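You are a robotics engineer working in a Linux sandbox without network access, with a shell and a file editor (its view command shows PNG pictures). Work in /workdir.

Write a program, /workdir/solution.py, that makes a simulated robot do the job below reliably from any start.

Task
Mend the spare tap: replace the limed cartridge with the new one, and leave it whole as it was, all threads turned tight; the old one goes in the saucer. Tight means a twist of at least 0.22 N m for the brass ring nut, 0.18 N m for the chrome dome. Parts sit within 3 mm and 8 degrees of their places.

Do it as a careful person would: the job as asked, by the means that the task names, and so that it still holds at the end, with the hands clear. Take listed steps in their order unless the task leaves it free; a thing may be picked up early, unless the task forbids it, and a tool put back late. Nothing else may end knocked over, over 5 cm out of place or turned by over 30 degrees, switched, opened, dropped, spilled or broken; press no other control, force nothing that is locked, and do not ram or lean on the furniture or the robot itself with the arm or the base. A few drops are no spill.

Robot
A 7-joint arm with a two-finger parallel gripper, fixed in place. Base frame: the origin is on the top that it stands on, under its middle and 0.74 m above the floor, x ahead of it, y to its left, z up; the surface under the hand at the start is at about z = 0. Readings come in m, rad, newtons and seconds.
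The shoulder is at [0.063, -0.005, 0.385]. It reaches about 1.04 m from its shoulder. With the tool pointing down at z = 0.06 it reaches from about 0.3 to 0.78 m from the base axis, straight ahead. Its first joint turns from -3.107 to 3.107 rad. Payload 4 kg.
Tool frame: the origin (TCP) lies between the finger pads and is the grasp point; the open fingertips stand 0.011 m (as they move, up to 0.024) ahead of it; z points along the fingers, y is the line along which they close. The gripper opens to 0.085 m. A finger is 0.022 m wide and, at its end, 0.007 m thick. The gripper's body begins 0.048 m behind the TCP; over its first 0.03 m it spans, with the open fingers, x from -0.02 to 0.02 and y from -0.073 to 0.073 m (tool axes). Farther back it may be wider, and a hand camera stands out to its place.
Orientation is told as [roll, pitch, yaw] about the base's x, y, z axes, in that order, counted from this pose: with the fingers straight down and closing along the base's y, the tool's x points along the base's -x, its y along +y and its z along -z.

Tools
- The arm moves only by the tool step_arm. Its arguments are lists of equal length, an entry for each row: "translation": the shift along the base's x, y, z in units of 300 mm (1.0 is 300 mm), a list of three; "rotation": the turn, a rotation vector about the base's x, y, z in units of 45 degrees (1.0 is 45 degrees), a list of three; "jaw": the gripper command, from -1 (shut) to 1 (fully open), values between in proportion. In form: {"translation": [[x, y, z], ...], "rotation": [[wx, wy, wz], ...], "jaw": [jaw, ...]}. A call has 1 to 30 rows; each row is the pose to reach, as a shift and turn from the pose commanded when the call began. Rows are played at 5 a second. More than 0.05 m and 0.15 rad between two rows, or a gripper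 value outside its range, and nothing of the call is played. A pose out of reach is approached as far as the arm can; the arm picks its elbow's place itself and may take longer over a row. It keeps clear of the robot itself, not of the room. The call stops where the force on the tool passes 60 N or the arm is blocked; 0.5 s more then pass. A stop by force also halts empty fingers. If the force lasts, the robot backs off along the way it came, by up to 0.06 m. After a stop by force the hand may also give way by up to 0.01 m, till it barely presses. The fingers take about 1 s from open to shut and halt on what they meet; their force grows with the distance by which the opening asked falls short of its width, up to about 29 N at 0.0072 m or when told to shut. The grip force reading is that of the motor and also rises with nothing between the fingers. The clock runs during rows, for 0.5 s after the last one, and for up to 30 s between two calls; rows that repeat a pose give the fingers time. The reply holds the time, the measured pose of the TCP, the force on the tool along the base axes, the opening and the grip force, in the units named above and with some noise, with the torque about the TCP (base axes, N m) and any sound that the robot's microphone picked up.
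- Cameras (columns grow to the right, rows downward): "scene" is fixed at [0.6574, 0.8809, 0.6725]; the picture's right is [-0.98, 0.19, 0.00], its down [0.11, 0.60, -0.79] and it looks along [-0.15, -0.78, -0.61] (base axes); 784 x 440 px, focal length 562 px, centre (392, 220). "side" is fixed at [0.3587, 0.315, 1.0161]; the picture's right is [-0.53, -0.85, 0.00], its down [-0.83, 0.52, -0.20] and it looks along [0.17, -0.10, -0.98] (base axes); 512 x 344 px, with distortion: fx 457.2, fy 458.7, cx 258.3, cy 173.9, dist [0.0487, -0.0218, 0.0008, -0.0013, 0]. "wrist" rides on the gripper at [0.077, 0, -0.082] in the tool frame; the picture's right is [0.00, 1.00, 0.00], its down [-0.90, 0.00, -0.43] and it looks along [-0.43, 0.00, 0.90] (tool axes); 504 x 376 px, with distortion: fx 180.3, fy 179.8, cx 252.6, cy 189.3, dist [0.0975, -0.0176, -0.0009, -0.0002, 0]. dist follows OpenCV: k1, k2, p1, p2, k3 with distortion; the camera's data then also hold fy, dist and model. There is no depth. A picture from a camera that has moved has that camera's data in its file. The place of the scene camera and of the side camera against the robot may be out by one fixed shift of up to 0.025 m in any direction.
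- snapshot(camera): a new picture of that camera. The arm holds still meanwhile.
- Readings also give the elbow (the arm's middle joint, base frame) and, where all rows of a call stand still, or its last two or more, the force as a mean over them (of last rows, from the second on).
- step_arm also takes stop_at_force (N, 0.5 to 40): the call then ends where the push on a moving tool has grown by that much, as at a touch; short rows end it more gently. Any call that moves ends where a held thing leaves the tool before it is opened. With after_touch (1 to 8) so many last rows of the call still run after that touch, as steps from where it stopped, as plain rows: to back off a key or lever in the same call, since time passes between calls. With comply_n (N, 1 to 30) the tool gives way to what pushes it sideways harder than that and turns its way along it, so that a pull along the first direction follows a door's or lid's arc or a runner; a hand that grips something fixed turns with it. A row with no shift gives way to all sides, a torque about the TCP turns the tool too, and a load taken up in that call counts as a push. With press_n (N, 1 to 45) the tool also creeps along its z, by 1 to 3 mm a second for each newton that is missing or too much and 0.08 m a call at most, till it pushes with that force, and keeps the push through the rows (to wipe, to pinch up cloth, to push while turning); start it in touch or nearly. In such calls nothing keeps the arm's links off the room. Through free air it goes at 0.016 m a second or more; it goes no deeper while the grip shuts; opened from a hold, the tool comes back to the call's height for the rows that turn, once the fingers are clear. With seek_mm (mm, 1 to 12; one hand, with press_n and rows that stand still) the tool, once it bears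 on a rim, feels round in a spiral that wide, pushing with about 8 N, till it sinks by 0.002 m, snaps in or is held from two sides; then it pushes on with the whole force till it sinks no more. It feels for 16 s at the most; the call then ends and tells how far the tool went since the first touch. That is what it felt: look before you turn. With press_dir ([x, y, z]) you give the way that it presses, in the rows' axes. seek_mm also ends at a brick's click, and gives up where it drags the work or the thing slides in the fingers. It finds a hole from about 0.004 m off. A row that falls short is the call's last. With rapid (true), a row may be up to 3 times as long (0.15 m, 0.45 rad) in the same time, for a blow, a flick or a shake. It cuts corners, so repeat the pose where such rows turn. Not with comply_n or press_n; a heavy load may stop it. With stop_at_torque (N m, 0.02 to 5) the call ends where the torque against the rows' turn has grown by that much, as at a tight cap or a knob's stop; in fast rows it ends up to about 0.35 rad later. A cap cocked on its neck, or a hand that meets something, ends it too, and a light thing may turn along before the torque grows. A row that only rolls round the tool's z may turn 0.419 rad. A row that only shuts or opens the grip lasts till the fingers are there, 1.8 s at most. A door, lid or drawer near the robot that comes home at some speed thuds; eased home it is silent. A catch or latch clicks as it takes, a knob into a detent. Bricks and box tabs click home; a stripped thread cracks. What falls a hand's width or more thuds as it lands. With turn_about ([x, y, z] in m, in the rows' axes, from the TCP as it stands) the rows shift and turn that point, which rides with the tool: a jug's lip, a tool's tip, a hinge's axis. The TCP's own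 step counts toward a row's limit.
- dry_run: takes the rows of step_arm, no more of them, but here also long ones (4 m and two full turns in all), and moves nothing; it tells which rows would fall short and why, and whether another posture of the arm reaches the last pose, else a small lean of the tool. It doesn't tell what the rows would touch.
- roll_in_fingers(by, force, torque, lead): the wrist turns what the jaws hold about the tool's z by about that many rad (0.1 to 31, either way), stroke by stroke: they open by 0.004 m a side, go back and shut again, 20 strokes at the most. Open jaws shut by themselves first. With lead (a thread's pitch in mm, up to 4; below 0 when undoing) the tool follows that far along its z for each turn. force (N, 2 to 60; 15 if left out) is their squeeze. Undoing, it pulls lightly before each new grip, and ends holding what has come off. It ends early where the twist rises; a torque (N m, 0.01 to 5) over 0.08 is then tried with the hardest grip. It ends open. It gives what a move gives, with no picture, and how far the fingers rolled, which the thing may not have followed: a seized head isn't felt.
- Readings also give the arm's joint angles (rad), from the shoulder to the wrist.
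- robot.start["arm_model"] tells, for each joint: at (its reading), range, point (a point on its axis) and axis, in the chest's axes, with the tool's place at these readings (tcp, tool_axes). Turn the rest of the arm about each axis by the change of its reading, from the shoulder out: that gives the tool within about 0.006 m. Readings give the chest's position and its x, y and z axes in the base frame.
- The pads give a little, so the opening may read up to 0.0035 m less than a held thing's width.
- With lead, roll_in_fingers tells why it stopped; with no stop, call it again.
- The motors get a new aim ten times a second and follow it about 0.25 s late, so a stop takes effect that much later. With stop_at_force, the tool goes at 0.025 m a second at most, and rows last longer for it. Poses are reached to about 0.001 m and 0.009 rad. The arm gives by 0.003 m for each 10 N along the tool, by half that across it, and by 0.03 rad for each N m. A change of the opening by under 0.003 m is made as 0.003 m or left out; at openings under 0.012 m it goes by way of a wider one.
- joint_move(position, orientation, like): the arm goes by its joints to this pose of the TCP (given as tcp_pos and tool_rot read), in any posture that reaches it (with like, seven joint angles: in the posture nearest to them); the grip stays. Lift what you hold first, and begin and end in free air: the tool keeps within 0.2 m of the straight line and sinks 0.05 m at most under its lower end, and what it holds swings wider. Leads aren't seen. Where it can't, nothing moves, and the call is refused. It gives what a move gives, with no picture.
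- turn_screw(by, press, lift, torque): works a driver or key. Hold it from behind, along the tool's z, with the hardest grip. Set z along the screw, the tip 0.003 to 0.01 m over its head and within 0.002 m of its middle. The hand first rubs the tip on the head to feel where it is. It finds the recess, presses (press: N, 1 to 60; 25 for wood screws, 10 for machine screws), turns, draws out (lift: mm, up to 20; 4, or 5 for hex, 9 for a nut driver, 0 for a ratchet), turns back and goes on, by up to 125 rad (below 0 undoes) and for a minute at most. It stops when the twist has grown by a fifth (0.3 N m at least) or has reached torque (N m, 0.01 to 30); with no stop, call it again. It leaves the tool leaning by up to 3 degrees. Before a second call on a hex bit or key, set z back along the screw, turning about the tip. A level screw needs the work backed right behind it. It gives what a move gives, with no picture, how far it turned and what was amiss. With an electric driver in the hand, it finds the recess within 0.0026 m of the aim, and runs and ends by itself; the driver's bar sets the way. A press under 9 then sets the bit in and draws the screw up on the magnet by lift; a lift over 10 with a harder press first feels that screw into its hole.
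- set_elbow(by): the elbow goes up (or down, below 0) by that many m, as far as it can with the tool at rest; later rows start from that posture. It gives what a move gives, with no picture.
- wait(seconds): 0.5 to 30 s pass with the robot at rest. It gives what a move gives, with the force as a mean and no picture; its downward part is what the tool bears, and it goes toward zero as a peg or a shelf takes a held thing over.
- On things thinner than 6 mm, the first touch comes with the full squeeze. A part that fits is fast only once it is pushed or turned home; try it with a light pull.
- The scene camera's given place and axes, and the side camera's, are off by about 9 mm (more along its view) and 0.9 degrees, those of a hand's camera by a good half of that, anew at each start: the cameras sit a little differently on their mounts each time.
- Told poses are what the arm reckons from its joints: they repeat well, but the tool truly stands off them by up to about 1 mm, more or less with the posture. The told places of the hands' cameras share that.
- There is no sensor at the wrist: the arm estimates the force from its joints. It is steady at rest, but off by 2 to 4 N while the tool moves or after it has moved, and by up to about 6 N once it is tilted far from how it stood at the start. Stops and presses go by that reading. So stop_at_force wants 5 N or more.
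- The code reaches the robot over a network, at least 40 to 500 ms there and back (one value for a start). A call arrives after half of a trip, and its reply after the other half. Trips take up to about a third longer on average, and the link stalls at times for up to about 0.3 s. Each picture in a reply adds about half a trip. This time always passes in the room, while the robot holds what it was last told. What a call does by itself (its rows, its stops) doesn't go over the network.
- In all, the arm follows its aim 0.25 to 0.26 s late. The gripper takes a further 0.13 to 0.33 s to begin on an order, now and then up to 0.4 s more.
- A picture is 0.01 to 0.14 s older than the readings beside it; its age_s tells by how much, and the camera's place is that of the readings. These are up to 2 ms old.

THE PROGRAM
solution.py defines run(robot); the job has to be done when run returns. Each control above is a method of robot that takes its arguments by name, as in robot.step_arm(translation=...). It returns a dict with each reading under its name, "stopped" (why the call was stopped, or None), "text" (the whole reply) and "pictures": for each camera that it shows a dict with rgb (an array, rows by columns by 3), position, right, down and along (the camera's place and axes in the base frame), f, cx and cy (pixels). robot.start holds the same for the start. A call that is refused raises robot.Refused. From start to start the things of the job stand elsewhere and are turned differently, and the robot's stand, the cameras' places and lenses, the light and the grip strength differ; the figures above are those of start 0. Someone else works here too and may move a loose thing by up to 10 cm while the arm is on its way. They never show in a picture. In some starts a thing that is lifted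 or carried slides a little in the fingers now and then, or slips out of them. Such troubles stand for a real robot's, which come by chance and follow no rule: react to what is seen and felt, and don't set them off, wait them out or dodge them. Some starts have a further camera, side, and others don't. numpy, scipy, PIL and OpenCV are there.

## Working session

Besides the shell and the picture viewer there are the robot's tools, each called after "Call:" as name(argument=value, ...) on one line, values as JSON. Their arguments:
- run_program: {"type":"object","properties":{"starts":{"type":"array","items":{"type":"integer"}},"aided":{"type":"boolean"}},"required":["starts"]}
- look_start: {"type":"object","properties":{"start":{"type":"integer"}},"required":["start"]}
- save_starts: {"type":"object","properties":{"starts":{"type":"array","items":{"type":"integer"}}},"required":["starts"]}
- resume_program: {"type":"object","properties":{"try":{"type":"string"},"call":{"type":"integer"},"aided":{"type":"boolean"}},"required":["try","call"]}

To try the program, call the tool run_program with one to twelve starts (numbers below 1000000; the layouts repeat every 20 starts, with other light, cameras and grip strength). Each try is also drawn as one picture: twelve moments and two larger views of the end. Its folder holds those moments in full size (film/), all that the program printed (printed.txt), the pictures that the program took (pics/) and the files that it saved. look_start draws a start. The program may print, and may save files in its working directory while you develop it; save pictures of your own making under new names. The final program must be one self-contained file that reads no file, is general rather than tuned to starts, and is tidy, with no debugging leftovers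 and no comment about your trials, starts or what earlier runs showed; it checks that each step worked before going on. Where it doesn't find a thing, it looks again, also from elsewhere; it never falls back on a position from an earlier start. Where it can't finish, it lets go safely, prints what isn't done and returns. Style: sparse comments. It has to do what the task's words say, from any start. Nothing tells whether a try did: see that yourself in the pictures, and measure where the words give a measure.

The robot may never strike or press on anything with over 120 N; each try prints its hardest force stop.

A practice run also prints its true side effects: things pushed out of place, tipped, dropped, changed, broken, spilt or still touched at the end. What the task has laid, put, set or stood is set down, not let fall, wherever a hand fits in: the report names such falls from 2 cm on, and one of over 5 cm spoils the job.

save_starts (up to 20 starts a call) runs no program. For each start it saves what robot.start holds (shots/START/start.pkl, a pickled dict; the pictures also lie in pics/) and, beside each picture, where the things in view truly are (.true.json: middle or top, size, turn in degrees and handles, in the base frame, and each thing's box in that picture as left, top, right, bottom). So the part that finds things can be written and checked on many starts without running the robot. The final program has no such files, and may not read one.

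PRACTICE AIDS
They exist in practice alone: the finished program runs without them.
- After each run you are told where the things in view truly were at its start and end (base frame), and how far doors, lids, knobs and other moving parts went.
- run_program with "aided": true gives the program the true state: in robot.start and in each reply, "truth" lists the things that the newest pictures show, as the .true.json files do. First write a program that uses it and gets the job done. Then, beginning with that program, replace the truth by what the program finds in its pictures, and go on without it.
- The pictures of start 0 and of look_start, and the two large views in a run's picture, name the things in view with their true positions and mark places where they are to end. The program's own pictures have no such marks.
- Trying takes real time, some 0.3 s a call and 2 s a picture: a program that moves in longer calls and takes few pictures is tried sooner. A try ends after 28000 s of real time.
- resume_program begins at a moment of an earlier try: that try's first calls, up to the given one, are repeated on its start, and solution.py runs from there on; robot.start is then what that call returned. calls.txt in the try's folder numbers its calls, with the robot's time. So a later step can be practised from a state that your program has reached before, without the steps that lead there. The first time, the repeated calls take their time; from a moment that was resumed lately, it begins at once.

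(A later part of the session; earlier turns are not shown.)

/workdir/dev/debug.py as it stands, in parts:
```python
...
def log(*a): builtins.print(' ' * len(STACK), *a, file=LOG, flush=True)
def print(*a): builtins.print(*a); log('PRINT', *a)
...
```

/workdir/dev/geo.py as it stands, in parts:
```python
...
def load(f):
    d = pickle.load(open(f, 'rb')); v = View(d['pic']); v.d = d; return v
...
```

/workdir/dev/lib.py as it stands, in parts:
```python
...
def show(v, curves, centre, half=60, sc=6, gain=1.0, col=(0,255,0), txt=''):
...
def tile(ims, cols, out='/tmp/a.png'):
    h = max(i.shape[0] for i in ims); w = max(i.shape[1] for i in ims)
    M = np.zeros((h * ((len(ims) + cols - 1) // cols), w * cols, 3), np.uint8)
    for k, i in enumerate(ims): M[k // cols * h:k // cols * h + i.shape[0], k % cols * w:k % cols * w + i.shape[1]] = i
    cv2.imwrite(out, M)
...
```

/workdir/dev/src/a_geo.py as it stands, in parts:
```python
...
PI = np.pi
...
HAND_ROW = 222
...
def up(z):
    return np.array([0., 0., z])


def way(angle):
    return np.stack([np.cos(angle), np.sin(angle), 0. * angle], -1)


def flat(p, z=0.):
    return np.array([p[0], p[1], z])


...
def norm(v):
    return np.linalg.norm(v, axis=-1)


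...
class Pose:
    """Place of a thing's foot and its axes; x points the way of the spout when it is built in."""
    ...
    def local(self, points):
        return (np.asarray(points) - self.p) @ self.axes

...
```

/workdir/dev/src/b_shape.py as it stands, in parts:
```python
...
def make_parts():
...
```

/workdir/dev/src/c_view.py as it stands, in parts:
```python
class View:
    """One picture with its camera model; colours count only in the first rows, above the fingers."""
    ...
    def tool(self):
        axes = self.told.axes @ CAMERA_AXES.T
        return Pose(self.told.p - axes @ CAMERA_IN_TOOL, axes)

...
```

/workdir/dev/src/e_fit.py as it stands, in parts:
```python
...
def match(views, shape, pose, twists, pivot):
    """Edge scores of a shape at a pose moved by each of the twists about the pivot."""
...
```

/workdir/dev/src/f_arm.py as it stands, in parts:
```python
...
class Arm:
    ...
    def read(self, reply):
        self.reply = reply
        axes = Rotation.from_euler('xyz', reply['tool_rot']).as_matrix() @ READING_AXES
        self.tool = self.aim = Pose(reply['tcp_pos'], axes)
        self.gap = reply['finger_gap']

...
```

```bash
cd /workdir && wc -l runs/020_start8/log.txt && grep -n "PRINT\|> put_on\|> take_off\|> discard" runs/020_start8/log.txt; awk '/> put_on \( *new/,/> put_on \( *nut/' runs/020_start8/log.txt | cut -c1-210 | head -90
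```

```text
1282 runs/020_start8/log.txt
77: > take_off ( lever)
129: > take_off ( dome)
244: > take_off ( nut)
385: > discard ( old cartridge)
436: > put_on ( new cartridge)
461: PRINT fit the new cartridge: the move was stopped (left the tool)
467: > put_on ( new cartridge)
525: > put_on ( nut)
772: PRINT fit the nut: the nut does not go on
812: > put_on ( nut)
877: > put_on ( dome)
1120: PRINT fit the dome: the dome does not go on
1162: > put_on ( dome)
1229: > put_on ( lever)
1282: PRINT Done.
 > put_on ( new cartridge)
  > take ( new cartridge)
   > find ( new cartridge)
    > inspect ( new cartridge P(0.4380 0.0867 0.0000 y0.0 t0))
     . 243 step_arm  t 374.2 [0.816, 0.4003, 0.2343] F [0.6, -0.5, -1.8] Tz 0.02 gap 0.0341 q7 -0.236 
     . 244 step_arm  t 378.7 [0.3702, 0.0709, 0.2347] F [-1.4, 0.2, -1.2] Tz 0.23 gap 0.0341 q7 -0.454 
     . 245 step_arm  t 380.3 [0.3695, 0.0714, 0.1059] F [-1.3, 0.1, -0.6] Tz 0.01 gap 0.0341 q7 -0.829 
     pic 34
     < fit (1.2014 P(0.4325 0.0843 0.0000 y46.5 t0)) cpu 0.3
     < find_key P(0.4325 0.0843 0.0000 y46.5 t0) cpu 0.0
    < inspect True cpu 0.3
   > grasp ( new cartridge 0.8120 0.0000)
    . 247 step_arm  t 382.4 [0.3696, 0.0715, 0.2353] F [0.1, -2.2, -0.6] Tz 0.06 gap 0.0341 q7 -0.475 
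    . 248 step_arm  t 384.1 [0.4332, 0.0846, 0.2351] F [-1.4, -1.1, -1.6] Tz 0.22 gap 0.0341 q7 0.003 
    . 249 step_arm  t 385.7 [0.4324, 0.0843, 0.1115] F [-1.9, 0.5, -0.1] Tz 0.18 gap 0.0341 q7 -0.248 
    . 250 step_arm {'stop_at_force': 6.0} t 388.1 [0.4326, 0.0848, 0.0744] F [-0.9, -1.4, -0.1] Tz 0.35 gap 0.0341 q7 -0.33 
    . 251 step_arm  t 389.0 [0.4325, 0.0834, 0.0745] F [-1.0, -1.7, -0.4] Tz 0.37 gap 0.0341 q7 -0.328 
    . 252 step_arm  t 390.0 [0.4328, 0.0845, 0.0743] F [-0.7, -1.7, -1.1] Tz 0.38 gap 0.0341 q7 -0.33 
    . 253 step_arm  t 392.0 [0.4327, 0.0845, 0.0742] F [-0.7, -1.7, -0.9] Tz 0.38 gap 0.0091 q7 -0.33 
    pic 35
   > lift ()
    TRUTH held new cartridge ([0.432, 0.084, 0.042], -134.0, 0)
    . 255 step_arm  t 394.0 [0.4325, 0.0849, 0.083] F [-0.5, -0.4, -2.2] Tz -0.09 gap 0.0091 q7 -0.309 
    TRUTH held new cartridge ([0.418, 0.093, 0.033], -133.0, 0)
    . 256 step_arm  t 395.2 [0.4327, 0.0849, 0.2118] F [-2.3, 0.9, -2.2] Tz 0.08 gap 0.0 q7 -0.052 stopped in row 4: the held thing left the tool; the commanded pose is now the measured one
 PRINT fit the new cartridge: the move was stopped (left the tool)
  pic 36
 > recover ()
  . 258 step_arm  t 397.2 [0.4329, 0.085, 0.2115] F [-1.8, 0.6, -2.1] Tz 0.05 gap 0.0247 q7 -0.052 
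  . 259 step_arm  t 398.4 [0.4328, 0.0852, 0.215] F [-1.5, 0.2, -1.7] Tz -0.02 gap 0.0247 q7 -0.045 
  . 260 step_arm  t 399.4 [0.4328, 0.0846, 0.2349] F [0.1, 0.4, -1.7] Tz 0.0 gap 0.0247 q7 -0.005 
 > put_on ( new cartridge)
  > take ( new cartridge)
   > find ( new cartridge)
    > inspect ( new cartridge P(0.4325 0.0843 0.0000 y46.5 t0))
     . 261 step_arm  t 401.2 [0.3644, 0.0684, 0.2345] F [1.1, -0.7, -1.6] Tz 0.05 gap 0.0247 q7 -0.452 
     . 262 step_arm  t 402.8 [0.3639, 0.0682, 0.1057] F [-1.9, -1.1, -1.3] Tz 0.13 gap 0.0247 q7 -0.845 
     pic 37
     < fit (1.3308 P(0.4190 0.0945 0.0000 y48.3 t0)) cpu 0.3
     < find_key P(0.4190 0.0945 0.0000 y48.3 t0) cpu 0.0
     . 264 step_arm  t 404.2 [0.3507, 0.0766, 0.1055] F [0.9, -0.1, -1.6] Tz 0.1 gap 0.0247 q7 -0.874 
     pic 38
     < fit (1.2829 P(0.4189 0.0943 0.0000 y48.0 t0)) cpu 0.2
     < find_key P(0.4189 0.0943 0.0000 y48.0 t0) cpu 0.0
    < inspect True cpu 0.6
   > grasp ( new cartridge 0.8370 0.0000)
    . 266 step_arm  t 406.2 [0.3508, 0.0766, 0.2346] F [-1.5, 0.4, -1.2] Tz 0.05 gap 0.0341 q7 -0.471 
    . 267 step_arm  t 408.0 [0.4192, 0.0945, 0.2344] F [-0.5, -1.1, -0.8] Tz 0.14 gap 0.0341 q7 -0.028 
    . 268 step_arm  t 409.6 [0.4186, 0.0949, 0.1117] F [-1.5, -0.5, -1.0] Tz 0.25 gap 0.0341 q7 -0.29 
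    . 269 step_arm  t 410.6 [0.4186, 0.0938, 0.112] F [-1.6, -0.2, -0.2] Tz 0.26 gap 0.0341 q7 -0.29 
    . 270 step_arm  t 411.6 [0.4193, 0.0946, 0.1121] F [-1.7, -0.3, -0.6] Tz 0.18 gap 0.0341 q7 -0.29 
    . 271 step_arm  t 412.6 [0.4191, 0.0937, 0.1121] F [-1.3, -0.4, -0.9] Tz 0.11 gap 0.0341 q7 -0.288 
    . 272 step_arm {'stop_at_force': 6.0} t 414.9 [0.4189, 0.0942, 0.0737] F [-1.1, -0.1, -1.6] Tz 0.13 gap 0.0341 q7 -0.382 
    . 273 step_arm  t 416.9 [0.4189, 0.0943, 0.0736] F [-1.2, -0.2, -1.5] Tz 0.13 gap 0.0091 q7 -0.382 
    pic 39
   > lift ()
    TRUTH held new cartridge ([0.418, 0.093, 0.042], -133.0, 0)
    . 275 step_arm  t 418.9 [0.4188, 0.0938, 0.0825] F [-0.8, -1.1, -2.0] Tz 0.16 gap 0.0091 q7 -0.36 
    TRUTH held new cartridge ([0.418, 0.092, 0.194], -133.0, 0)
    . 276 step_arm  t 420.5 [0.4189, 0.0936, 0.2348] F [-1.7, -0.5, -0.7] Tz 0.13 gap 0.0091 q7 -0.028 
    > check_hold ()
    pic 40
  > insert ( new cartridge)
   > find_tap ()
    > fit_board ( P(0.4903 0.2888 0.0000 y9.3 t0))
     TRUTH held new cartridge ([0.418, 0.093, 0.199], -133.0, 0)
     . 278 step_arm  t 421.6 [0.4185, 0.0939, 0.2398] F [-0.5, -0.6, -1.5] Tz 0.04 gap 0.0091 q7 -0.019 
     TRUTH held new cartridge ([0.43, 0.249, 0.199], -146.0, 0)
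     . 279 step_arm  t 423.2 [0.4315, 0.2499, 0.2396] F [0.1, -1.2, -2.2] Tz 0.12 gap 0.0091 q7 -0.496 
     pic 41
     < fit (0.8979 P(0.4903 0.2889 0.0000 y9.2 t0)) cpu 0.1
    < fit_board (0.8979 P(0.4903 0.2889 0.0000 y9.2 t0)) cpu 0.1
   < find_tap P(0.4899 0.2900 0.0000 y9.2 t0) cpu 0.1
   > bring ( [0.4899 0.29   0.106 ] 0.1608 0.0400)
    TRUTH held new cartridge ([0.488, 0.29, 0.199], -171.0, 0)
    . 281 step_arm  t 425.1 [0.4898, 0.29, 0.2396] F [-2.4, 0.0, -1.7] Tz 0.13 gap 0.0091 q7 -0.81 
    TRUTH held new cartridge ([0.488, 0.29, 0.179], -171.0, 0)
    . 282 step_arm  t 426.1 [0.4896, 0.29, 0.2197] F [-0.4, -0.8, -0.9] Tz 0.02 gap 0.0091 q7 -0.834 
    > check_hold ()
   < bring 0.1797 cpu 0.0
    pic 42
   TRUTH held new cartridge ([0.489, 0.29, 0.139], -171.0, 0)
   . 284 step_arm {'stop_at_force': 6.0} t 428.7 [0.4899, 0.2897, 0.1797] F [-1.6, -1.4, 3.1] Tz 0.25 gap 0.0088 q7 -0.86 
  < insert 0.1797 cpu 0.2
  > release ()
   . 285 step_arm  t 430.5 [0.4899, 0.2899, 0.1789] F [-1.3, -1.2, 0.1] Tz 0.22 gap 0.0341 q7 -0.866 
   . 286 step_arm  t 431.7 [0.4897, 0.2898, 0.1813] F [-0.7, -1.9, -0.5] Tz 0.07 gap 0.0341 q7 -0.864 
   . 287 step_arm  t 432.7 [0.4899, 0.2906, 0.219] F [-1.0, 0.4, -2.4] Tz 0.09 gap 0.0341 q7 -0.831 
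  pic 43
 > put_on ( nut)
```

```bash
cd /workdir && sed -n '525,590p;877,935p' runs/020_start8/log.txt | cut -c1-170
```

```text
 > put_on ( nut)
  > take ( nut)
   > find ( nut)
    > inspect ( nut P(0.5405 0.1208 0.0000 y117.2 t0))
     . 289 step_arm  t 433.8 [0.4896, 0.2898, 0.2348] F [-0.3, -1.1, -1.7] Tz 0.12 gap 0.0341 q7 -0.833 
     . 290 step_arm  t 435.6 [0.4773, 0.0906, 0.2346] F [-2.2, -0.5, -1.1] Tz 0.11 gap 0.0341 q7 -0.265 
     . 291 step_arm  t 437.4 [0.4769, 0.0909, 0.0593] F [-1.6, -2.0, -0.9] Tz 0.15 gap 0.0341 q7 -0.522 
     pic 44
     < fit (1.8841 P(0.5404 0.1206 0.0000 y117.2 t0)) cpu 0.1
    < inspect True cpu 0.1
   > grasp ( nut 2.6456 0.0000)
    . 293 step_arm  t 439.5 [0.4772, 0.0907, 0.2345] F [-0.7, 0.1, -1.8] Tz 0.12 gap 0.0728 q7 -0.272 
    . 294 step_arm  t 443.7 [0.54, 0.1206, 0.2347] F [-1.9, -0.5, -0.7] Tz 0.19 gap 0.0728 q7 1.639 
    . 295 step_arm  t 445.5 [0.5398, 0.1201, 0.0607] F [-1.8, -0.4, -1.2] Tz 0.02 gap 0.0728 q7 1.48 
    . 296 step_arm  t 446.5 [0.5411, 0.121, 0.0608] F [-1.9, -0.7, -1.3] Tz -0.13 gap 0.0728 q7 1.482 
    . 297 step_arm  t 447.5 [0.5406, 0.1209, 0.0613] F [-2.1, 0.0, -0.8] Tz -0.03 gap 0.0728 q7 1.48 
    . 298 step_arm {'stop_at_force': 6.0} t 449.8 [0.5405, 0.1212, 0.0236] F [-0.6, -1.7, -1.1] Tz 0.34 gap 0.0728 q7 1.454 
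    . 299 step_arm  t 450.8 [0.5402, 0.1201, 0.0235] F [-0.4, -1.3, -1.4] Tz 0.28 gap 0.0728 q7 1.454 
    . 300 step_arm  t 451.8 [0.5402, 0.1202, 0.0235] F [-0.4, -1.3, -1.4] Tz 0.28 gap 0.0728 q7 1.454 
    . 301 step_arm  t 452.8 [0.5403, 0.1212, 0.0235] F [-0.8, -1.9, -1.3] Tz 0.34 gap 0.0728 q7 1.452 
    . 302 step_arm  t 454.6 [0.5403, 0.1211, 0.0235] F [-0.8, -1.5, -1.2] Tz 0.33 gap 0.0476 q7 1.454 
    pic 45
   > lift ()
    TRUTH held brass ring nut ([0.541, 0.121, 0.019], -93.0, 0)
    . 304 step_arm  t 456.8 [0.5403, 0.1215, 0.0326] F [-0.6, -0.7, -4.0] Tz 0.15 gap 0.0476 q7 1.459 
    TRUTH held brass ring nut ([0.541, 0.121, 0.221], -93.0, 0)
    . 305 step_arm  t 458.8 [0.5405, 0.1213, 0.2349] F [-0.3, -0.6, -1.8] Tz 0.0 gap 0.0476 q7 1.644 
    > check_hold ()
    pic 46
  > insert ( nut)
   > find_tap ()
    > fit_board ( P(0.4903 0.2889 0.0000 y9.2 t0))
     TRUTH held brass ring nut ([0.541, 0.121, 0.226], -93.0, 0)
     . 307 step_arm  t 460.0 [0.5402, 0.1213, 0.2397] F [0.3, -0.6, -3.1] Tz 0.02 gap 0.0476 q7 1.649 
     TRUTH held brass ring nut ([0.433, 0.249, 0.227], 149.0, 0)
     . 308 step_arm  t 463.9 [0.4328, 0.2493, 0.2404] F [0.6, 0.4, -2.6] Tz 0.0 gap 0.0476 q7 -0.49 
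     pic 47
     < fit (0.9218 P(0.4904 0.2885 0.0000 y9.3 t0)) cpu 0.1
    < fit_board (0.9218 P(0.4904 0.2885 0.0000 y9.3 t0)) cpu 0.1
   < find_tap P(0.4900 0.2896 0.0000 y9.3 t0) cpu 0.1
   > bring ( [0.49   0.2896 0.124 ] 0.8000 0.0400)
    TRUTH held brass ring nut ([0.49, 0.29, 0.221], 159.0, 0)
    . 310 step_arm  t 465.4 [0.4901, 0.2897, 0.2393] F [-2.1, -1.5, -1.6] Tz 0.03 gap 0.0476 q7 -0.26 
    TRUTH held brass ring nut ([0.49, 0.289, 0.169], 159.0, 0)
    . 311 step_arm  t 466.6 [0.49, 0.2895, 0.1874] F [-0.9, -0.6, -1.3] Tz 0.16 gap 0.0476 q7 -0.312 
    . 312 step_arm  t 467.8 [0.4903, 0.2906, 0.1871] F [-0.6, -0.6, -1.3] Tz 0.13 gap 0.0476 q7 -0.312 
    . 313 step_arm  t 468.8 [0.4901, 0.2893, 0.187] F [0.3, -0.9, -1.0] Tz 0.15 gap 0.0476 q7 -0.312 
    . 314 step_arm  t 469.8 [0.4903, 0.2906, 0.1878] F [0.3, -0.7, -1.7] Tz 0.09 gap 0.0476 q7 -0.312 
    > check_hold ()
   < bring 0.1475 cpu 0.0
    pic 48
   TRUTH held brass ring nut ([0.49, 0.29, 0.138], 159.0, 0)
   . 316 step_arm {'stop_at_force': 6.0} t 472.1 [0.4897, 0.2903, 0.1558] F [0.0, 0.4, 1.1] Tz 0.24 gap 0.0476 q7 -0.333 stopped in row 2: the force on the tool changed b
   . 317 step_arm {'stop_at_force': 6.0} t 473.1 [0.4897, 0.2903, 0.1558] F [-0.1, 0.4, 0.9] Tz 0.23 gap 0.0476 q7 -0.332 stopped in row 1: the force on the tool changed 
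   TRUTH held brass ring nut ([0.491, 0.29, 0.143], 159.0, 0)
   . 318 step_arm  t 474.3 [0.4905, 0.2904, 0.1606] F [-3.1, -0.4, -0.7] Tz 0.01 gap 0.0476 q7 -0.326 
   TRUTH held brass ring nut ([0.491, 0.29, 0.17], 159.0, 0)
   . 319 step_arm  t 475.3 [0.4907, 0.2899, 0.1884] F [-1.1, -1.1, -1.2] Tz 0.03 gap 0.0476 q7 -0.302 
   > bring ( [0.4911 0.2907 0.124 ] 0.8000 0.0400)
    . 320 step_arm  t 476.3 [0.4918, 0.2909, 0.1877] F [-1.5, -1.1, -0.9] Tz 0.03 gap 0.0476 q7 -0.3 
    . 321 step_arm  t 477.4 [0.4919, 0.2909, 0.1878] F [-1.5, -1.2, -1.0] Tz 0.03 gap 0.0476 q7 -0.3 
    . 322 step_arm  t 478.4 [0.4908, 0.2912, 0.1876] F [-1.1, -0.9, -1.1] Tz -0.07 gap 0.0476 q7 -0.302 
    . 323 step_arm  t 479.3 [0.4921, 0.2908, 0.1872] F [-1.4, -0.2, -0.9] Tz 0.05 gap 0.0476 q7 -0.3 
    > check_hold ()
   < bring 0.1475 cpu 0.0
    pic 49
 > put_on ( dome)
  > take ( dome)
   > find ( dome)
    > inspect ( dome P(0.4011 0.4708 0.0000 y-25.5 t0))
     . 471 step_arm  t 744.7 [0.4891, 0.2902, 0.2354] F [-2.1, -0.5, -1.2] Tz -0.04 gap 0.0728 q7 0.271 
     . 472 step_arm  t 746.3 [0.3852, 0.4029, 0.2348] F [-0.5, -0.6, -1.7] Tz 0.22 gap 0.0728 q7 0.059 
     . 473 step_arm  t 747.9 [0.3847, 0.4029, 0.0773] F [-1.1, -0.6, -0.5] Tz 0.04 gap 0.0728 q7 -0.049 
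     pic 71
     < fit (1.3714 P(0.4011 0.4705 0.0000 y-25.5 t0)) cpu 0.1
    < inspect True cpu 0.1
   > grasp ( dome 0.1556 0.0000)
    . 475 step_arm  t 749.7 [0.3854, 0.4032, 0.2356] F [-1.9, -0.3, -1.0] Tz 0.05 gap 0.078 q7 0.066 
    . 476 step_arm  t 752.5 [0.4009, 0.4709, 0.2345] F [-0.6, -0.9, -0.9] Tz -0.03 gap 0.078 q7 -0.969 
    . 477 step_arm  t 754.3 [0.4013, 0.4708, 0.0647] F [-2.1, 0.1, -2.5] Tz -0.01 gap 0.078 q7 -1.023 
    . 478 step_arm {'stop_at_force': 6.0} t 756.6 [0.4011, 0.4707, 0.0273] F [-1.2, -0.5, 0.0] Tz 0.19 gap 0.078 q7 -1.028 
    . 479 step_arm  t 758.6 [0.4012, 0.4709, 0.0277] F [-1.4, -0.3, 0.0] Tz 0.16 gap 0.0528 q7 -1.028 
    pic 72
   > lift ()
    TRUTH held chrome dome ([0.401, 0.471, 0.028], -171.0, 0)
    . 481 step_arm  t 760.7 [0.4013, 0.4708, 0.0361] F [-2.8, -0.2, -2.4] Tz -0.03 gap 0.0528 q7 -1.025 
    TRUTH held chrome dome ([0.401, 0.471, 0.214], -171.0, 1)
    . 482 step_arm  t 762.7 [0.4006, 0.4709, 0.2353] F [-0.6, -0.5, -2.3] Tz 0.08 gap 0.0528 q7 -0.97 
    > check_hold ()
    pic 73
  > insert ( dome)
   > find_tap ()
    > fit_board ( P(0.4903 0.2889 0.0000 y9.3 t0))
     TRUTH held chrome dome ([0.401, 0.471, 0.219], -171.0, 1)
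     . 484 step_arm  t 763.8 [0.4006, 0.4708, 0.2399] F [-1.3, -1.1, -2.9] Tz 0.15 gap 0.0528 q7 -0.969 
     TRUTH held chrome dome ([0.432, 0.25, 0.219], -146.0, 1)
     . 485 step_arm  t 765.8 [0.4321, 0.25, 0.2405] F [-0.8, 0.4, -1.9] Tz 0.08 gap 0.0528 q7 -0.305 
     pic 74
     < fit (0.9167 P(0.4903 0.2888 0.0000 y9.3 t0)) cpu 0.1
    < fit_board (0.9167 P(0.4903 0.2888 0.0000 y9.3 t0)) cpu 0.1
   < find_tap P(0.4899 0.2899 0.0000 y9.3 t0) cpu 0.1
   > bring ( [0.4899 0.2899 0.118 ] 0.8000 0.0400)
    TRUTH held chrome dome ([0.49, 0.29, 0.219], -134.0, 1)
    . 487 step_arm  t 767.3 [0.4897, 0.2907, 0.2397] F [-1.1, -1.6, -1.4] Tz 0.02 gap 0.0528 q7 -0.103 
    TRUTH held chrome dome ([0.49, 0.29, 0.165], -134.0, 1)
    . 488 step_arm  t 768.5 [0.4897, 0.2905, 0.1855] F [-1.4, -1.5, -1.8] Tz 0.22 gap 0.0528 q7 -0.134 
    . 489 step_arm  t 769.5 [0.49, 0.2902, 0.1854] F [-1.3, -1.5, -1.8] Tz 0.22 gap 0.0528 q7 -0.134 
    > check_hold ()
   < bring 0.1453 cpu 0.0
    pic 75
   TRUTH held chrome dome ([0.49, 0.29, 0.14], -134.0, 0)
   . 491 step_arm {'stop_at_force': 6.0} t 771.7 [0.4898, 0.2904, 0.1611] F [-0.7, -1.0, -0.8] Tz 0.04 gap 0.0528 q7 -0.15 stopped in row 2: the force on the tool changed
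   . 492 step_arm {'stop_at_force': 6.0} t 772.9 [0.4898, 0.2904, 0.1611] F [-0.7, -0.7, -0.9] Tz 0.05 gap 0.0528 q7 -0.148 stopped in row 1: the force on the tool change
   TRUTH held chrome dome ([0.49, 0.289, 0.144], -134.0, 0)
   . 493 step_arm  t 774.1 [0.4898, 0.2891, 0.165] F [-1.4, 0.1, -3.6] Tz 0.06 gap 0.0528 q7 -0.145 
   TRUTH held chrome dome ([0.49, 0.289, 0.165], -134.0, 0)
   . 494 step_arm  t 775.1 [0.4902, 0.2892, 0.1855] F [0.0, -1.2, -2.7] Tz 0.01 gap 0.0528 q7 -0.129 
   > bring ( [0.491 0.291 0.118] 0.8000 0.0400)
    . 495 step_arm  t 776.1 [0.4913, 0.2904, 0.185] F [-0.2, -1.1, -2.5] Tz 0.04 gap 0.0528 q7 -0.129 
    . 496 step_arm  t 777.1 [0.4914, 0.2904, 0.1852] F [-0.1, -1.1, -2.5] Tz 0.04 gap 0.0528 q7 -0.129 
    TRUTH held chrome dome ([0.49, 0.292, 0.164], -134.0, 0)
    . 497 step_arm  t 778.0 [0.4907, 0.292, 0.1851] F [0.1, -1.4, -2.6] Tz -0.01 gap 0.0528 q7 -0.133 
    TRUTH held chrome dome ([0.492, 0.29, 0.164], -134.0, 0)
    . 498 step_arm  t 779.0 [0.4915, 0.2909, 0.1849] F [-0.3, -1.3, -3.2] Tz -0.05 gap 0.0528 q7 -0.129 
    > check_hold ()
```

Call:
run_program(starts=[0,1,2,3,4,6,7,9,10,11,12,13], aided=true)

```text
start 0: the program ran to its end; ended at 731 s after 366 calls; force stops 0; side effects: none; picture: runs/021_start0/film.png
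truly, at the start (base frame, m): spare tap body middle [0.511, 0.238, 0.067], turned -106.0 degrees; new cartridge middle [0.401, 0.024, 0.033], turned -150.0 degrees; chrome dome middle [0.498, 0.193, 0.137], turned -106.0 degrees; chrome lever middle [0.508, 0.228, 0.173], turned -106.0 degrees; scrap top [0.772, 0.331, 0.005], turned -108.0 degrees; spare tap leaflet middle [0.585, -0.141, 0.133], turned -146.0 degrees
truly, at the end (base frame, m): spare tap body middle [0.511, 0.239, 0.067], turned -106.0 degrees; new cartridge middle [0.498, 0.193, 0.139], turned -106.0 degrees; chrome dome middle [0.498, 0.194, 0.137], turned -87.0 degrees; chrome lever middle [0.509, 0.229, 0.173], turned -106.0 degrees; limed cartridge middle [0.767, 0.332, 0.038], turned -155.0 degrees; scrap top [0.772, 0.331, 0.005], turned -108.0 degrees; spare tap leaflet middle [0.585, -0.141, 0.133], turned -146.0 degrees; saucer middle [0.772, 0.331, 0.011], turned -108.0 degrees
Done.
t 731.0 calls 366 pics 57

start 1: the program ran to its end; ended at 730 s after 382 calls; force stops 0; side effects: none; picture: runs/021_start1/film.png
truly, at the start (base frame, m): spare tap body middle [0.468, -0.118, 0.067], turned 149.0 degrees; new cartridge middle [0.21, -0.195, 0.033], turned 170.0 degrees; chrome dome middle [0.428, -0.094, 0.137], turned 149.0 degrees; chrome lever middle [0.459, -0.113, 0.173], turned 149.0 degrees; scrap top [0.738, -0.199, 0.005], turned 170.0 degrees; spare tap leaflet middle [0.262, -0.4, 0.133], turned -175.0 degrees; saucer middle [0.738, -0.199, 0.011], turned 170.0 degrees
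truly, at the end (base frame, m): spare tap body middle [0.468, -0.118, 0.067], turned 149.0 degrees; new cartridge middle [0.427, -0.094, 0.139], turned 149.0 degrees; chrome dome middle [0.428, -0.094, 0.137], turned -161.0 degrees; chrome lever middle [0.459, -0.113, 0.173], turned 149.0 degrees; limed cartridge middle [0.737, -0.2, 0.038], turned 164.0 degrees; scrap top [0.738, -0.199, 0.005], turned 170.0 degrees; spare tap leaflet middle [0.262, -0.4, 0.133], turned -175.0 degrees
Done.
t 730.1 calls 382 pics 56

start 2: the program ran to its end; ended at 810 s after 395 calls; force stops 0; side effects: none; picture: runs/021_start2/film.png
truly, at the start (base frame, m): spare tap body middle [0.61, 0.098, 0.067], turned -137.0 degrees; new cartridge middle [0.432, 0.038, 0.033], turned -129.0 degrees; chrome dome middle [0.576, 0.066, 0.137], turned -137.0 degrees; chrome lever middle [0.602, 0.091, 0.173], turned -137.0 degrees; scrap top [0.809, 0.334, 0.005], turned -114.0 degrees
truly, at the end (base frame, m): spare tap body middle [0.61, 0.098, 0.067], turned -137.0 degrees; new cartridge middle [0.575, 0.066, 0.139], turned -137.0 degrees; chrome dome middle [0.576, 0.066, 0.137], turned -117.0 degrees; chrome lever middle [0.604, 0.09, 0.173], turned -140.0 degrees; limed cartridge middle [0.807, 0.333, 0.038], turned -156.0 degrees; scrap top [0.809, 0.334, 0.005], turned -114.0 degrees; spare tap leaflet middle [0.634, -0.165, 0.133], turned -134.0 degrees
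solution.py:338: RuntimeWarning: Mean of empty slice
  grey = [np.nanmean(warmth(view.sample(view.log, view.pixel(end)[None], np.nan))) for end in ends]
Done.
t 809.4 calls 395 pics 60

start 3: the program ran to its end; ended at 1047 s after 555 calls; force stops 0; side effects: none; picture: runs/021_start3/film.png
truly, at the start (base frame, m): spare tap body middle [0.554, 0.108, 0.067], turned -104.0 degrees; new cartridge middle [0.358, -0.034, 0.033], turned -140.0 degrees; chrome dome middle [0.543, 0.063, 0.137], turned -104.0 degrees; chrome lever middle [0.551, 0.098, 0.173], turned -104.0 degrees; scrap top [0.737, 0.27, 0.005], turned -133.0 degrees; spare tap leaflet middle [0.561, -0.225, 0.133], turned -136.0 degrees
truly, at the end (base frame, m): spare tap body middle [0.554, 0.108, 0.067], turned -103.0 degrees; new cartridge middle [0.543, 0.061, 0.139], turned -102.0 degrees; chrome dome middle [0.543, 0.062, 0.137], turned 65.0 degrees; chrome lever middle [0.552, 0.098, 0.174], turned -104.0 degrees; limed cartridge middle [0.736, 0.269, 0.038], turned -158.0 degrees; scrap top [0.737, 0.27, 0.005], turned -133.0 degrees; spare tap leaflet middle [0.561, -0.225, 0.133], turned -136.0 degrees; saucer middle [0.737, 0.27, 0.011], turned -133.0 degrees
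take off the dome: the move was stopped (left the tool)
fit the nut: the nut does not go on
Done.
t 1047.2 calls 555 pics 82

start 4: the program ran to its end; ended at 1201 s after 716 calls; force stops 0; side effects: none; picture: runs/021_start4/film.png
truly, at the start (base frame, m): spare tap body middle [0.526, 0.313, 0.067], turned -101.0 degrees; new cartridge middle [0.356, 0.178, 0.033], turned -155.0 degrees; chrome dome middle [0.517, 0.267, 0.137], turned -101.0 degrees; chrome lever middle [0.524, 0.303, 0.173], turned -101.0 degrees; scrap top [0.719, 0.452, 0.005], turned -137.0 degrees; spare tap leaflet middle [0.635, 0.051, 0.133], turned -132.0 degrees
truly, at the end (base frame, m): spare tap body middle [0.526, 0.313, 0.067], turned -101.0 degrees; new cartridge middle [0.517, 0.265, 0.139], turned -100.0 degrees; chrome dome middle [0.517, 0.267, 0.137], turned -72.0 degrees; chrome lever middle [0.524, 0.303, 0.174], turned -100.0 degrees; limed cartridge middle [0.721, 0.45, 0.038], turned -146.0 degrees; scrap top [0.719, 0.452, 0.005], turned -137.0 degrees; spare tap leaflet middle [0.635, 0.051, 0.133], turned -132.0 degrees; saucer middle [0.719, 0.452, 0.011], turned -137.0 degrees
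fit the new cartridge: the new cartridge does not go on
Done.
t 1200.6 calls 716 pics 104

start 6: the program ran to its end; ended at 1349 s after 768 calls; force stops 0; side effects: none; picture: runs/021_start6/film.png
truly, at the start (base frame, m): spare tap body middle [0.539, 0.192, 0.067], turned -124.0 degrees; new cartridge middle [0.365, 0.114, 0.033], turned -148.0 degrees; chrome dome middle [0.513, 0.153, 0.137], turned -124.0 degrees; chrome lever middle [0.533, 0.183, 0.173], turned -124.0 degrees; scrap top [0.693, 0.41, 0.005], turned -141.0 degrees
truly, at the end (base frame, m): spare tap body middle [0.539, 0.192, 0.067], turned -124.0 degrees; new cartridge middle [0.512, 0.152, 0.139], turned -123.0 degrees; brass ring nut middle [0.512, 0.153, 0.133], turned 174.0 degrees; chrome dome middle [0.512, 0.153, 0.137], turned -113.0 degrees; chrome lever middle [0.407, 0.302, 0.016], turned -142.0 degrees; limed cartridge middle [0.665, 0.402, 0.038], turned -146.0 degrees; scrap top [0.693, 0.41, 0.005], turned -141.0 degrees; spare tap leaflet middle [0.618, -0.041, 0.133], turned -134.0 degrees
fit the nut: the nut does not go on
fit the lever: the tap was not found again
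fit the lever: the tap was not found again
fit the lever: the tap was not found again
Not done: fit the lever
t 1348.7 calls 768 pics 153

start 7: the program ran to its end; ended at 788 s after 401 calls; force stops 0; side effects: none; picture: runs/021_start7/film.png
truly, at the start (base frame, m): spare tap body middle [0.494, 0.279, 0.067], turned -122.0 degrees; new cartridge middle [0.389, 0.064, 0.033], turned -137.0 degrees; chrome dome middle [0.47, 0.239, 0.137], turned -122.0 degrees; chrome lever middle [0.489, 0.27, 0.173], turned -122.0 degrees; scrap top [0.774, 0.367, 0.005], turned -159.0 degrees
truly, at the end (base frame, m): spare tap body middle [0.494, 0.279, 0.067], turned -122.0 degrees; new cartridge middle [0.468, 0.238, 0.139], turned -122.0 degrees; chrome dome middle [0.47, 0.239, 0.137], turned -105.0 degrees; chrome lever middle [0.489, 0.27, 0.174], turned -123.0 degrees; limed cartridge middle [0.772, 0.366, 0.038], turned -153.0 degrees; scrap top [0.774, 0.367, 0.005], turned -159.0 degrees; spare tap leaflet middle [0.569, -0.067, 0.133], turned -129.0 degrees
solution.py:338: RuntimeWarning: Mean of empty slice
  grey = [np.nanmean(warmth(view.sample(view.log, view.pixel(end)[None], np.nan))) for end in ends]
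Done.
t 787.5 calls 401 pics 63

start 9: the program ran to its end; ended at 712 s after 393 calls; force stops 0; side effects: none; picture: runs/021_start9/film.png
truly, at the start (base frame, m): spare tap body middle [0.524, 0.342, 0.067], turned -157.0 degrees; new cartridge middle [0.393, 0.127, 0.033], turned -119.0 degrees; chrome dome middle [0.481, 0.324, 0.137], turned -157.0 degrees; chrome lever middle [0.515, 0.338, 0.173], turned -157.0 degrees; scrap top [0.748, 0.484, 0.005], turned -130.0 degrees; spare tap leaflet middle [0.583, -0.008, 0.133], turned -130.0 degrees
truly, at the end (base frame, m): spare tap body middle [0.524, 0.342, 0.067], turned -157.0 degrees; new cartridge middle [0.479, 0.323, 0.139], turned -157.0 degrees; chrome dome middle [0.481, 0.324, 0.137], turned -113.0 degrees; chrome lever middle [0.514, 0.338, 0.174], turned -157.0 degrees; limed cartridge middle [0.744, 0.482, 0.038], turned -145.0 degrees; scrap top [0.748, 0.484, 0.005], turned -130.0 degrees; spare tap leaflet middle [0.583, -0.008, 0.133], turned -130.0 degrees; saucer middle [0.748, 0.484, 0.011], turned -130.0 degrees
solution.py:338: RuntimeWarning: Mean of empty slice
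  grey = [np.nanmean(warmth(view.sample(view.log, view.pixel(end)[None], np.nan))) for end in ends]
Done.
t 712.0 calls 393 pics 58

start 10: the program ran to its end; ended at 829 s after 387 calls; force stops 0; side effects: none; picture: runs/021_start10/film.png
truly, at the start (base frame, m): spare tap body middle [0.588, 0.194, 0.067], turned -139.0 degrees; new cartridge middle [0.432, 0.098, 0.033], turned -145.0 degrees; chrome dome middle [0.553, 0.164, 0.137], turned -139.0 degrees; chrome lever middle [0.58, 0.187, 0.173], turned -139.0 degrees; scrap top [0.815, 0.447, 0.005], turned -146.0 degrees
truly, at the end (base frame, m): spare tap body middle [0.588, 0.194, 0.067], turned -139.0 degrees; new cartridge middle [0.552, 0.162, 0.139], turned -139.0 degrees; chrome dome middle [0.553, 0.163, 0.137], turned -135.0 degrees; chrome lever middle [0.581, 0.187, 0.174], turned -139.0 degrees; limed cartridge middle [0.809, 0.448, 0.038], turned -149.0 degrees; scrap top [0.815, 0.447, 0.005], turned -146.0 degrees; spare tap leaflet middle [0.724, -0.001, 0.133], turned -139.0 degrees
Done.
t 828.8 calls 387 pics 57

start 11: the program ran to its end; ended at 781 s after 375 calls; force stops 0; side effects: none; picture: runs/021_start11/film.png
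truly, at the start (base frame, m): spare tap body middle [0.519, 0.234, 0.067], turned -123.0 degrees; new cartridge middle [0.357, 0.097, 0.033], turned -123.0 degrees; chrome dome middle [0.493, 0.194, 0.137], turned -123.0 degrees; chrome lever middle [0.513, 0.225, 0.173], turned -123.0 degrees; scrap top [0.721, 0.37, 0.005], turned -153.0 degrees; spare tap leaflet middle [0.597, -0.045, 0.133], turned -129.0 degrees
truly, at the end (base frame, m): spare tap body middle [0.519, 0.234, 0.067], turned -123.0 degrees; new cartridge middle [0.493, 0.194, 0.139], turned -124.0 degrees; chrome dome middle [0.493, 0.194, 0.137], turned -113.0 degrees; chrome lever middle [0.512, 0.225, 0.173], turned -122.0 degrees; limed cartridge middle [0.714, 0.365, 0.024], turned 120.0 degrees; scrap top [0.721, 0.37, 0.005], turned -153.0 degrees; spare tap leaflet middle [0.597, -0.045, 0.133], turned -129.0 degrees; saucer middle [0.721, 0.37, 0.011], turned -153.0 degrees
Done.
t 780.6 calls 375 pics 56

start 12: the program ran to its end; ended at 980 s after 542 calls; force stops 0; side effects: none; picture: runs/021_start12/film.png
truly, at the start (base frame, m): spare tap body middle [0.622, 0.269, 0.067], turned 158.0 degrees; new cartridge middle [0.455, 0.068, 0.033], turned -134.0 degrees; chrome dome middle [0.579, 0.287, 0.137], turned 158.0 degrees; chrome lever middle [0.612, 0.273, 0.173], turned 158.0 degrees; scrap top [0.776, 0.401, 0.005], turned -140.0 degrees; spare tap leaflet middle [0.752, -0.035, 0.133], turned -133.0 degrees
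truly, at the end (base frame, m): spare tap body middle [0.621, 0.269, 0.067], turned 158.0 degrees; new cartridge middle [0.577, 0.287, 0.139], turned 156.0 degrees; chrome dome middle [0.578, 0.287, 0.137], turned 175.0 degrees; chrome lever middle [0.612, 0.274, 0.174], turned 159.0 degrees; limed cartridge middle [0.772, 0.401, 0.038], turned -151.0 degrees; scrap top [0.776, 0.401, 0.005], turned -140.0 degrees; saucer middle [0.776, 0.401, 0.011], turned -140.0 degrees; spare tap leaflet middle [0.752, -0.035, 0.133], turned -133.0 degrees
fit the nut: the nut does not go on
Done.
t 980.4 calls 542 pics 80

start 13: the program ran to its end; ended at 886 s after 540 calls; force stops 0; side effects: none; picture: runs/021_start13/film.png
truly, at the start (base frame, m): spare tap body middle [0.583, 0.227, 0.067], turned -126.0 degrees; new cartridge middle [0.41, 0.093, 0.033], turned -128.0 degrees; chrome dome middle [0.556, 0.189, 0.137], turned -126.0 degrees; chrome lever middle [0.577, 0.219, 0.173], turned -126.0 degrees; scrap top [0.776, 0.39, 0.005], turned -129.0 degrees; spare tap leaflet middle [0.736, 0.06, 0.133], turned -132.0 degrees; saucer middle [0.776, 0.39, 0.011], turned -129.0 degrees
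truly, at the end (base frame, m): spare tap body middle [0.583, 0.227, 0.067], turned -126.0 degrees; new cartridge middle [0.554, 0.188, 0.139], turned -128.0 degrees; chrome dome middle [0.556, 0.189, 0.137], turned -109.0 degrees; chrome lever middle [0.577, 0.219, 0.174], turned -126.0 degrees; limed cartridge middle [0.773, 0.388, 0.038], turned -151.0 degrees; scrap top [0.776, 0.39, 0.005], turned -129.0 degrees; spare tap leaflet middle [0.736, 0.06, 0.133], turned -132.0 degrees; saucer middle [0.776, 0.39, 0.011], turned -129.0 degrees
fit the nut: the nut does not go on
Done.
t 886.2 calls 540 pics 89
```

```bash
cd /workdir && cat > dev/events.py <<'E'
import sys,re,glob,ast,numpy as np
# list slides, drops and moved things per run
for d in sorted(sum([glob.glob('runs/%s_*'%a) for a in sys.argv[1:]],[]),key=lambda d:(d[:8],int(d.split('start')[1]))):
    L=open(d+'/log.txt').read().split('\n'); out=[]; step=''; sub=''; held=None; base=None; last={}; pend=[]; brings=0; prevtcp=None
    for l in L:
        m=re.match(r' > (\w+) \((.*)\)',l)
        if m: step=(m[1]+m[2]).replace('cartridge','').strip()
        m=re.match(r' +> (grasp|lift|unscrew|insert|tighten|release|bring|set_down|fit_board|inspect|find_saucer)',l)
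        if m:
            sub=m[1]
            if sub=='grasp': base=None
            if sub=='insert': brings=0
            if sub=='bring': brings+=1
        if re.match(r' +< insert',l) and brings>1: out.append('%s: %d tries'%(step,brings))
        if 'PRINT' in l and 'Done.' not in l: out.append('!'+l.strip()[6:70])
        m=re.match(r' +TRUTH (held)? ?(.*?) (\(.*\))$',l)
        if m: pend.append((m[1],m[2].strip(),ast.literal_eval(m[3])))
        m=re.match(r' +\. (\d+) \w+ .*?t ([\d.]+) (\[.*?\]) F',l)
        if m:
            tcp=np.array(ast.literal_eval(m[3]))
            for h,n,(c,y,t) in pend:
                c=np.array(c)
                if h:
                    rel=np.array([np.linalg.norm((c-tcp)[:2]),(c-tcp)[2],(t or 0)/1000])
                    if base is None: base=rel
                    elif abs(rel-base).max()>.0025 and sub not in('unscrew','tighten'):
                        out.append('%s/%s#%s SLIDE dr%.0f dz%.0f tilt%s (z %.3f>%.3f)'%(step,sub,m[1],*((rel-base)[:2]*1000),t,prevtcp[2],tcp[2])); base=rel
                elif n in last and (np.linalg.norm(c-last[n][0])>.004 or abs((t or 0)-(last[n][1] or 0))>4):
                    out.append('%s/%s#%s MOVED %s %s>%s t%s'%(step,sub,m[1],n,last[n][0],c,t))
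                last[n]=(c,t)
            pend=[]; prevtcp=tcp
    print(d[5:]); [print('   ',o) for o in out]
E
python3 dev/events.py 020 021
```

```text
020_start5
020_start8
    put_on new/lift#256 SLIDE dr16 dz-138 tilt0 (z 0.083>0.212)
    !fit the new cartridge: the move was stopped (left the tool)
    put_on nut/bring#310 SLIDE dr-1 dz-5 tilt0 (z 0.240>0.239)
    put_on nut/bring#342 SLIDE dr0 dz-3 tilt0 (z 0.187>0.159)
    put_on nut/bring#364 SLIDE dr0 dz0 tilt3 (z 0.187>0.169)
    put_on nut/bring#365 SLIDE dr-0 dz-0 tilt0 (z 0.169>0.159)
    put_on nut/bring#373 SLIDE dr0 dz0 tilt3 (z 0.169>0.168)
    put_on nut/bring#382 SLIDE dr-1 dz0 tilt0 (z 0.167>0.159)
    put_on nut/bring#399 SLIDE dr0 dz-0 tilt4 (z 0.168>0.168)
    put_on nut/bring#414 SLIDE dr1 dz0 tilt1 (z 0.188>0.169)
    !fit the nut: the nut does not go on
    put_on dome/lift#482 SLIDE dr0 dz-13 tilt1 (z 0.036>0.235)
    !fit the dome: the dome does not go on
    recover/bring#602 SLIDE dr4 dz2 tilt1 (z 0.235>0.235)
020_start19
021_start0
    take_off nut/lift#198 SLIDE dr0 dz3 tilt1 (z 0.154>0.163)
021_start1
021_start2
    take_off lever/bring#55 SLIDE dr-0 dz-3 tilt4 (z 0.235>0.235)
    take_off nut/lift#209 SLIDE dr-0 dz-3 tilt0 (z 0.160>0.169)
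    take_off nut/inspect#223 MOVED chrome lever [0.476 0.234 0.016]>[0.535 0.256 0.016] t0
    put_on new/bring#273 SLIDE dr-1 dz-3 tilt0 (z 0.240>0.235)
    put_on new/bring#279 SLIDE dr-0 dz-4 tilt0 (z 0.219>0.187)
    put_on lever/bring#382 SLIDE dr0 dz-2 tilt3 (z 0.240>0.234)
021_start3
    take_off dome/lift#121 SLIDE dr7 dz-75 tilt25 (z 0.165>0.236)
    !take off the dome: the move was stopped (left the tool)
    take_off dome/lift#147 SLIDE dr2 dz2 tilt18 (z 0.152>0.162)
    take_off dome/bring#150 SLIDE dr-1 dz-0 tilt22 (z 0.235>0.235)
    take_off dome/release#156 MOVED chrome dome [0.559 0.329 0.028]>[0.556 0.325 0.019] t0
    take_off dome/inspect#161 MOVED chrome dome [0.556 0.325 0.019]>[0.626 0.342 0.019] t0
    take_off dome/inspect#163 MOVED chrome dome [0.626 0.342 0.019]>[0.642 0.346 0.019] t0
    put_on nut/fit_board#319 SLIDE dr-0 dz-6 tilt0 (z 0.240>0.240)
    put_on nut/bring#331 SLIDE dr-0 dz-0 tilt3 (z 0.186>0.161)
    put_on nut/bring#332 SLIDE dr1 dz0 tilt0 (z 0.161>0.162)
    put_on nut/bring#384 SLIDE dr1 dz1 tilt7 (z 0.165>0.165)
    put_on nut/bring#402 SLIDE dr-0 dz1 tilt1 (z 0.186>0.164)
    put_on nut/bring#414 SLIDE dr-1 dz0 tilt6 (z 0.165>0.164)
    put_on nut/bring#429 SLIDE dr-0 dz1 tilt2 (z 0.186>0.160)
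    !fit the nut: the nut does not go on
    recover/bring#437 SLIDE dr1 dz-7 tilt2 (z 0.236>0.235)
021_start4
    put_on new/bring#511 SLIDE dr1 dz1 tilt3 (z 0.207>0.211)
    !fit the new cartridge: the new cartridge does not go on
    recover/release#578 MOVED new cartridge [0.355 0.175 0.034]>[0.354 0.174 0.033] t0
021_start6
    take_off dome/inspect#178 MOVED chrome lever [0.409 0.306 0.016]>[0.43  0.361 0.016] t0
    take_off nut/fit_board#180 MOVED chrome lever [0.43  0.361 0.016]>[0.435 0.374 0.016] t0
    put_on new: 2 tries
    put_on nut/lift#342 SLIDE dr-1 dz-4 tilt0 (z 0.032>0.235)
    put_on nut/bring#347 SLIDE dr0 dz-5 tilt0 (z 0.240>0.239)
    put_on nut/bring#409 SLIDE dr0 dz2 tilt8 (z 0.187>0.169)
    put_on nut/bring#411 SLIDE dr1 dz0 tilt12 (z 0.167>0.166)
    put_on nut/bring#425 SLIDE dr-1 dz1 tilt0 (z 0.169>0.159)
    put_on nut/bring#432 SLIDE dr1 dz-0 tilt5 (z 0.187>0.168)
    put_on nut/bring#433 SLIDE dr-0 dz0 tilt8 (z 0.168>0.167)
    put_on nut/bring#450 SLIDE dr0 dz1 tilt13 (z 0.167>0.165)
    !fit the nut: the nut does not go on
    recover/bring#463 SLIDE dr-0 dz0 tilt10 (z 0.053>0.034)
    recover/bring#464 SLIDE dr-0 dz0 tilt6 (z 0.034>0.032)
    recover/bring#465 SLIDE dr-0 dz1 tilt1 (z 0.032>0.031)
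    put_on lever/fit_board#596 SLIDE dr-0 dz-3 tilt4 (z 0.239>0.430)
    !fit the lever: the tap was not found again
    recover/bring#612 SLIDE dr-1 dz2 tilt1 (z 0.054>0.025)
    put_on lever/fit_board#646 SLIDE dr0 dz-2 tilt3 (z 0.429>0.239)
    put_on lever/fit_board#654 SLIDE dr1 dz-4 tilt6 (z 0.430>0.430)
    put_on lever/fit_board#656 SLIDE dr-0 dz-1 tilt9 (z 0.430>0.240)
    !fit the lever: the tap was not found again
    recover/bring#686 SLIDE dr-1 dz7 tilt0 (z 0.054>0.027)
    put_on lever/fit_board#748 SLIDE dr-0 dz-2 tilt3 (z 0.430>0.431)
    !fit the lever: the tap was not found again
    recover/bring#754 SLIDE dr-0 dz-2 tilt8 (z 0.439>0.235)
    recover/bring#758 SLIDE dr-5 dz0 tilt0 (z 0.054>0.038)
    !Not done: fit the lever
021_start7
    take_off nut/lift#217 SLIDE dr-1 dz-3 tilt1 (z 0.158>0.168)
021_start9
    take_off nut/bring#210 SLIDE dr-1 dz-3 tilt0 (z 0.235>0.053)
021_start10
    take_off dome/lift#121 SLIDE dr-0 dz-4 tilt1 (z 0.163>0.236)
    put_on new/bring#274 SLIDE dr-1 dz-5 tilt0 (z 0.239>0.235)
021_start11
    discard old/bring#238 SLIDE dr2 dz0 tilt3 (z 0.098>0.098)
    discard old/release#239 MOVED limed cartridge [0.676 0.344 0.055]>[0.714 0.365 0.024] t90
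021_start12
    take_off dome/inspect#134 MOVED chrome dome [0.559 0.107 0.019]>[0.507 0.105 0.019] t0
    discard old/bring#248 SLIDE dr-0 dz-3 tilt1 (z 0.235>0.235)
    put_on nut/lift#305 SLIDE dr0 dz-5 tilt0 (z 0.032>0.235)
    put_on nut/bring#310 SLIDE dr1 dz-6 tilt0 (z 0.239>0.240)
    put_on nut/bring#371 SLIDE dr-0 dz2 tilt7 (z 0.188>0.170)
    put_on nut/bring#372 SLIDE dr-0 dz0 tilt12 (z 0.170>0.167)
    put_on nut/bring#388 SLIDE dr-0 dz0 tilt2 (z 0.186>0.169)
    put_on nut/bring#416 SLIDE dr1 dz1 tilt5 (z 0.168>0.167)
    !fit the nut: the nut does not go on
    recover/bring#429 SLIDE dr-0 dz2 tilt0 (z 0.053>0.029)
    put_on nut/lift#453 SLIDE dr-0 dz-3 tilt0 (z 0.032>0.235)
021_start13
    take_off dome/lift#149 SLIDE dr0 dz-15 tilt2 (z 0.161>0.235)
    put_on nut/bring#320 SLIDE dr-0 dz-6 tilt0 (z 0.240>0.239)
    put_on nut/bring#380 SLIDE dr-0 dz-1 tilt10 (z 0.168>0.168)
    put_on nut/bring#392 SLIDE dr0 dz0 tilt7 (z 0.187>0.168)
    put_on nut/bring#394 SLIDE dr-0 dz1 tilt2 (z 0.167>0.166)
    put_on nut/bring#402 SLIDE dr0 dz-0 tilt5 (z 0.168>0.166)
    put_on nut/bring#403 SLIDE dr0 dz0 tilt9 (z 0.166>0.166)
    put_on nut/bring#417 SLIDE dr-1 dz1 tilt0 (z 0.187>0.169)
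    put_on nut/bring#419 SLIDE dr-0 dz0 tilt6 (z 0.166>0.166)
    !fit the nut: the nut does not go on
    recover/bring#431 SLIDE dr1 dz0 tilt0 (z 0.054>0.031)
```

```bash
cd /workdir && cat >> dev/lib.py <<'E'

TN = {'lever': 'chrome lever', 'dome': 'chrome dome', 'nut': 'brass ring nut', 'old cartridge': 'limed cartridge', 'new cartridge': 'new cartridge'}
PARTS={p.name:p for p in make_parts()}
def runs(*ids): return sorted(sum([glob.glob('/workdir/runs/%s_*'%a) for a in ids],[]),key=lambda d:(d.split('/')[-1][:3],int(d.split('start')[1])))
def meta(d):
    M=pickle.load(open(d+'/meta.pkl','rb'))['meta']
    for m in M: m['run']=d.split('/')[-1].replace('start',''); m['tag']='/'.join(m['stack']); m['final_mount']=M[-1]['mount']
    return M
def view(m,rows=HAND_ROW):
    return View(dict(m['pic'],rgb=cv2.imdecode(m['png'],1)),m['shift'],m['final_mount'],rows)
def true_pose(m,name):
    """upright only"""
    t=m['truth'][TN[name]]; y=np.radians(t['yaw']); c=np.array(t['centre']); h=PARTS[name].height
    c=c+{'lever':.0365,'new cartridge':-.0012,'old cartridge':-.0012}.get(name,0)*way(y)
    return Pose(c-up(h/2),y+PI), t.get('tilt') or 0
def true_tap(m):
    t=m['truth']['spare tap body']; y=np.radians(t['yaw']); return Pose(flat(np.array(t['centre'])+.0468*way(y)),y+PI)
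E
python3 - <<'E'
exec(open('/workdir/dev/lib.py').read())
ims=[]
for d in [runs('021')[i] for i in (5,10,11)]+runs('020')[1:2]:
    M=meta(d)
    for name in ('nut','dome'):
        ms=[m for m in M if m['held']==name and 'put_on' in m['tag'] and 'held' in m['tag']][:3]
        for m in ms:
            v=view(m); P,t=true_pose(m,name); tool=Pose(m['p'],m['R'])
            ims.append(show(v,[],tool([0,0,.012]),62,2,1.3,txt='%s %s'%(m['run'],np.round(tool.local(P.p)*1000))))
tile(ims,6)
E
```

```text
(no output)
```

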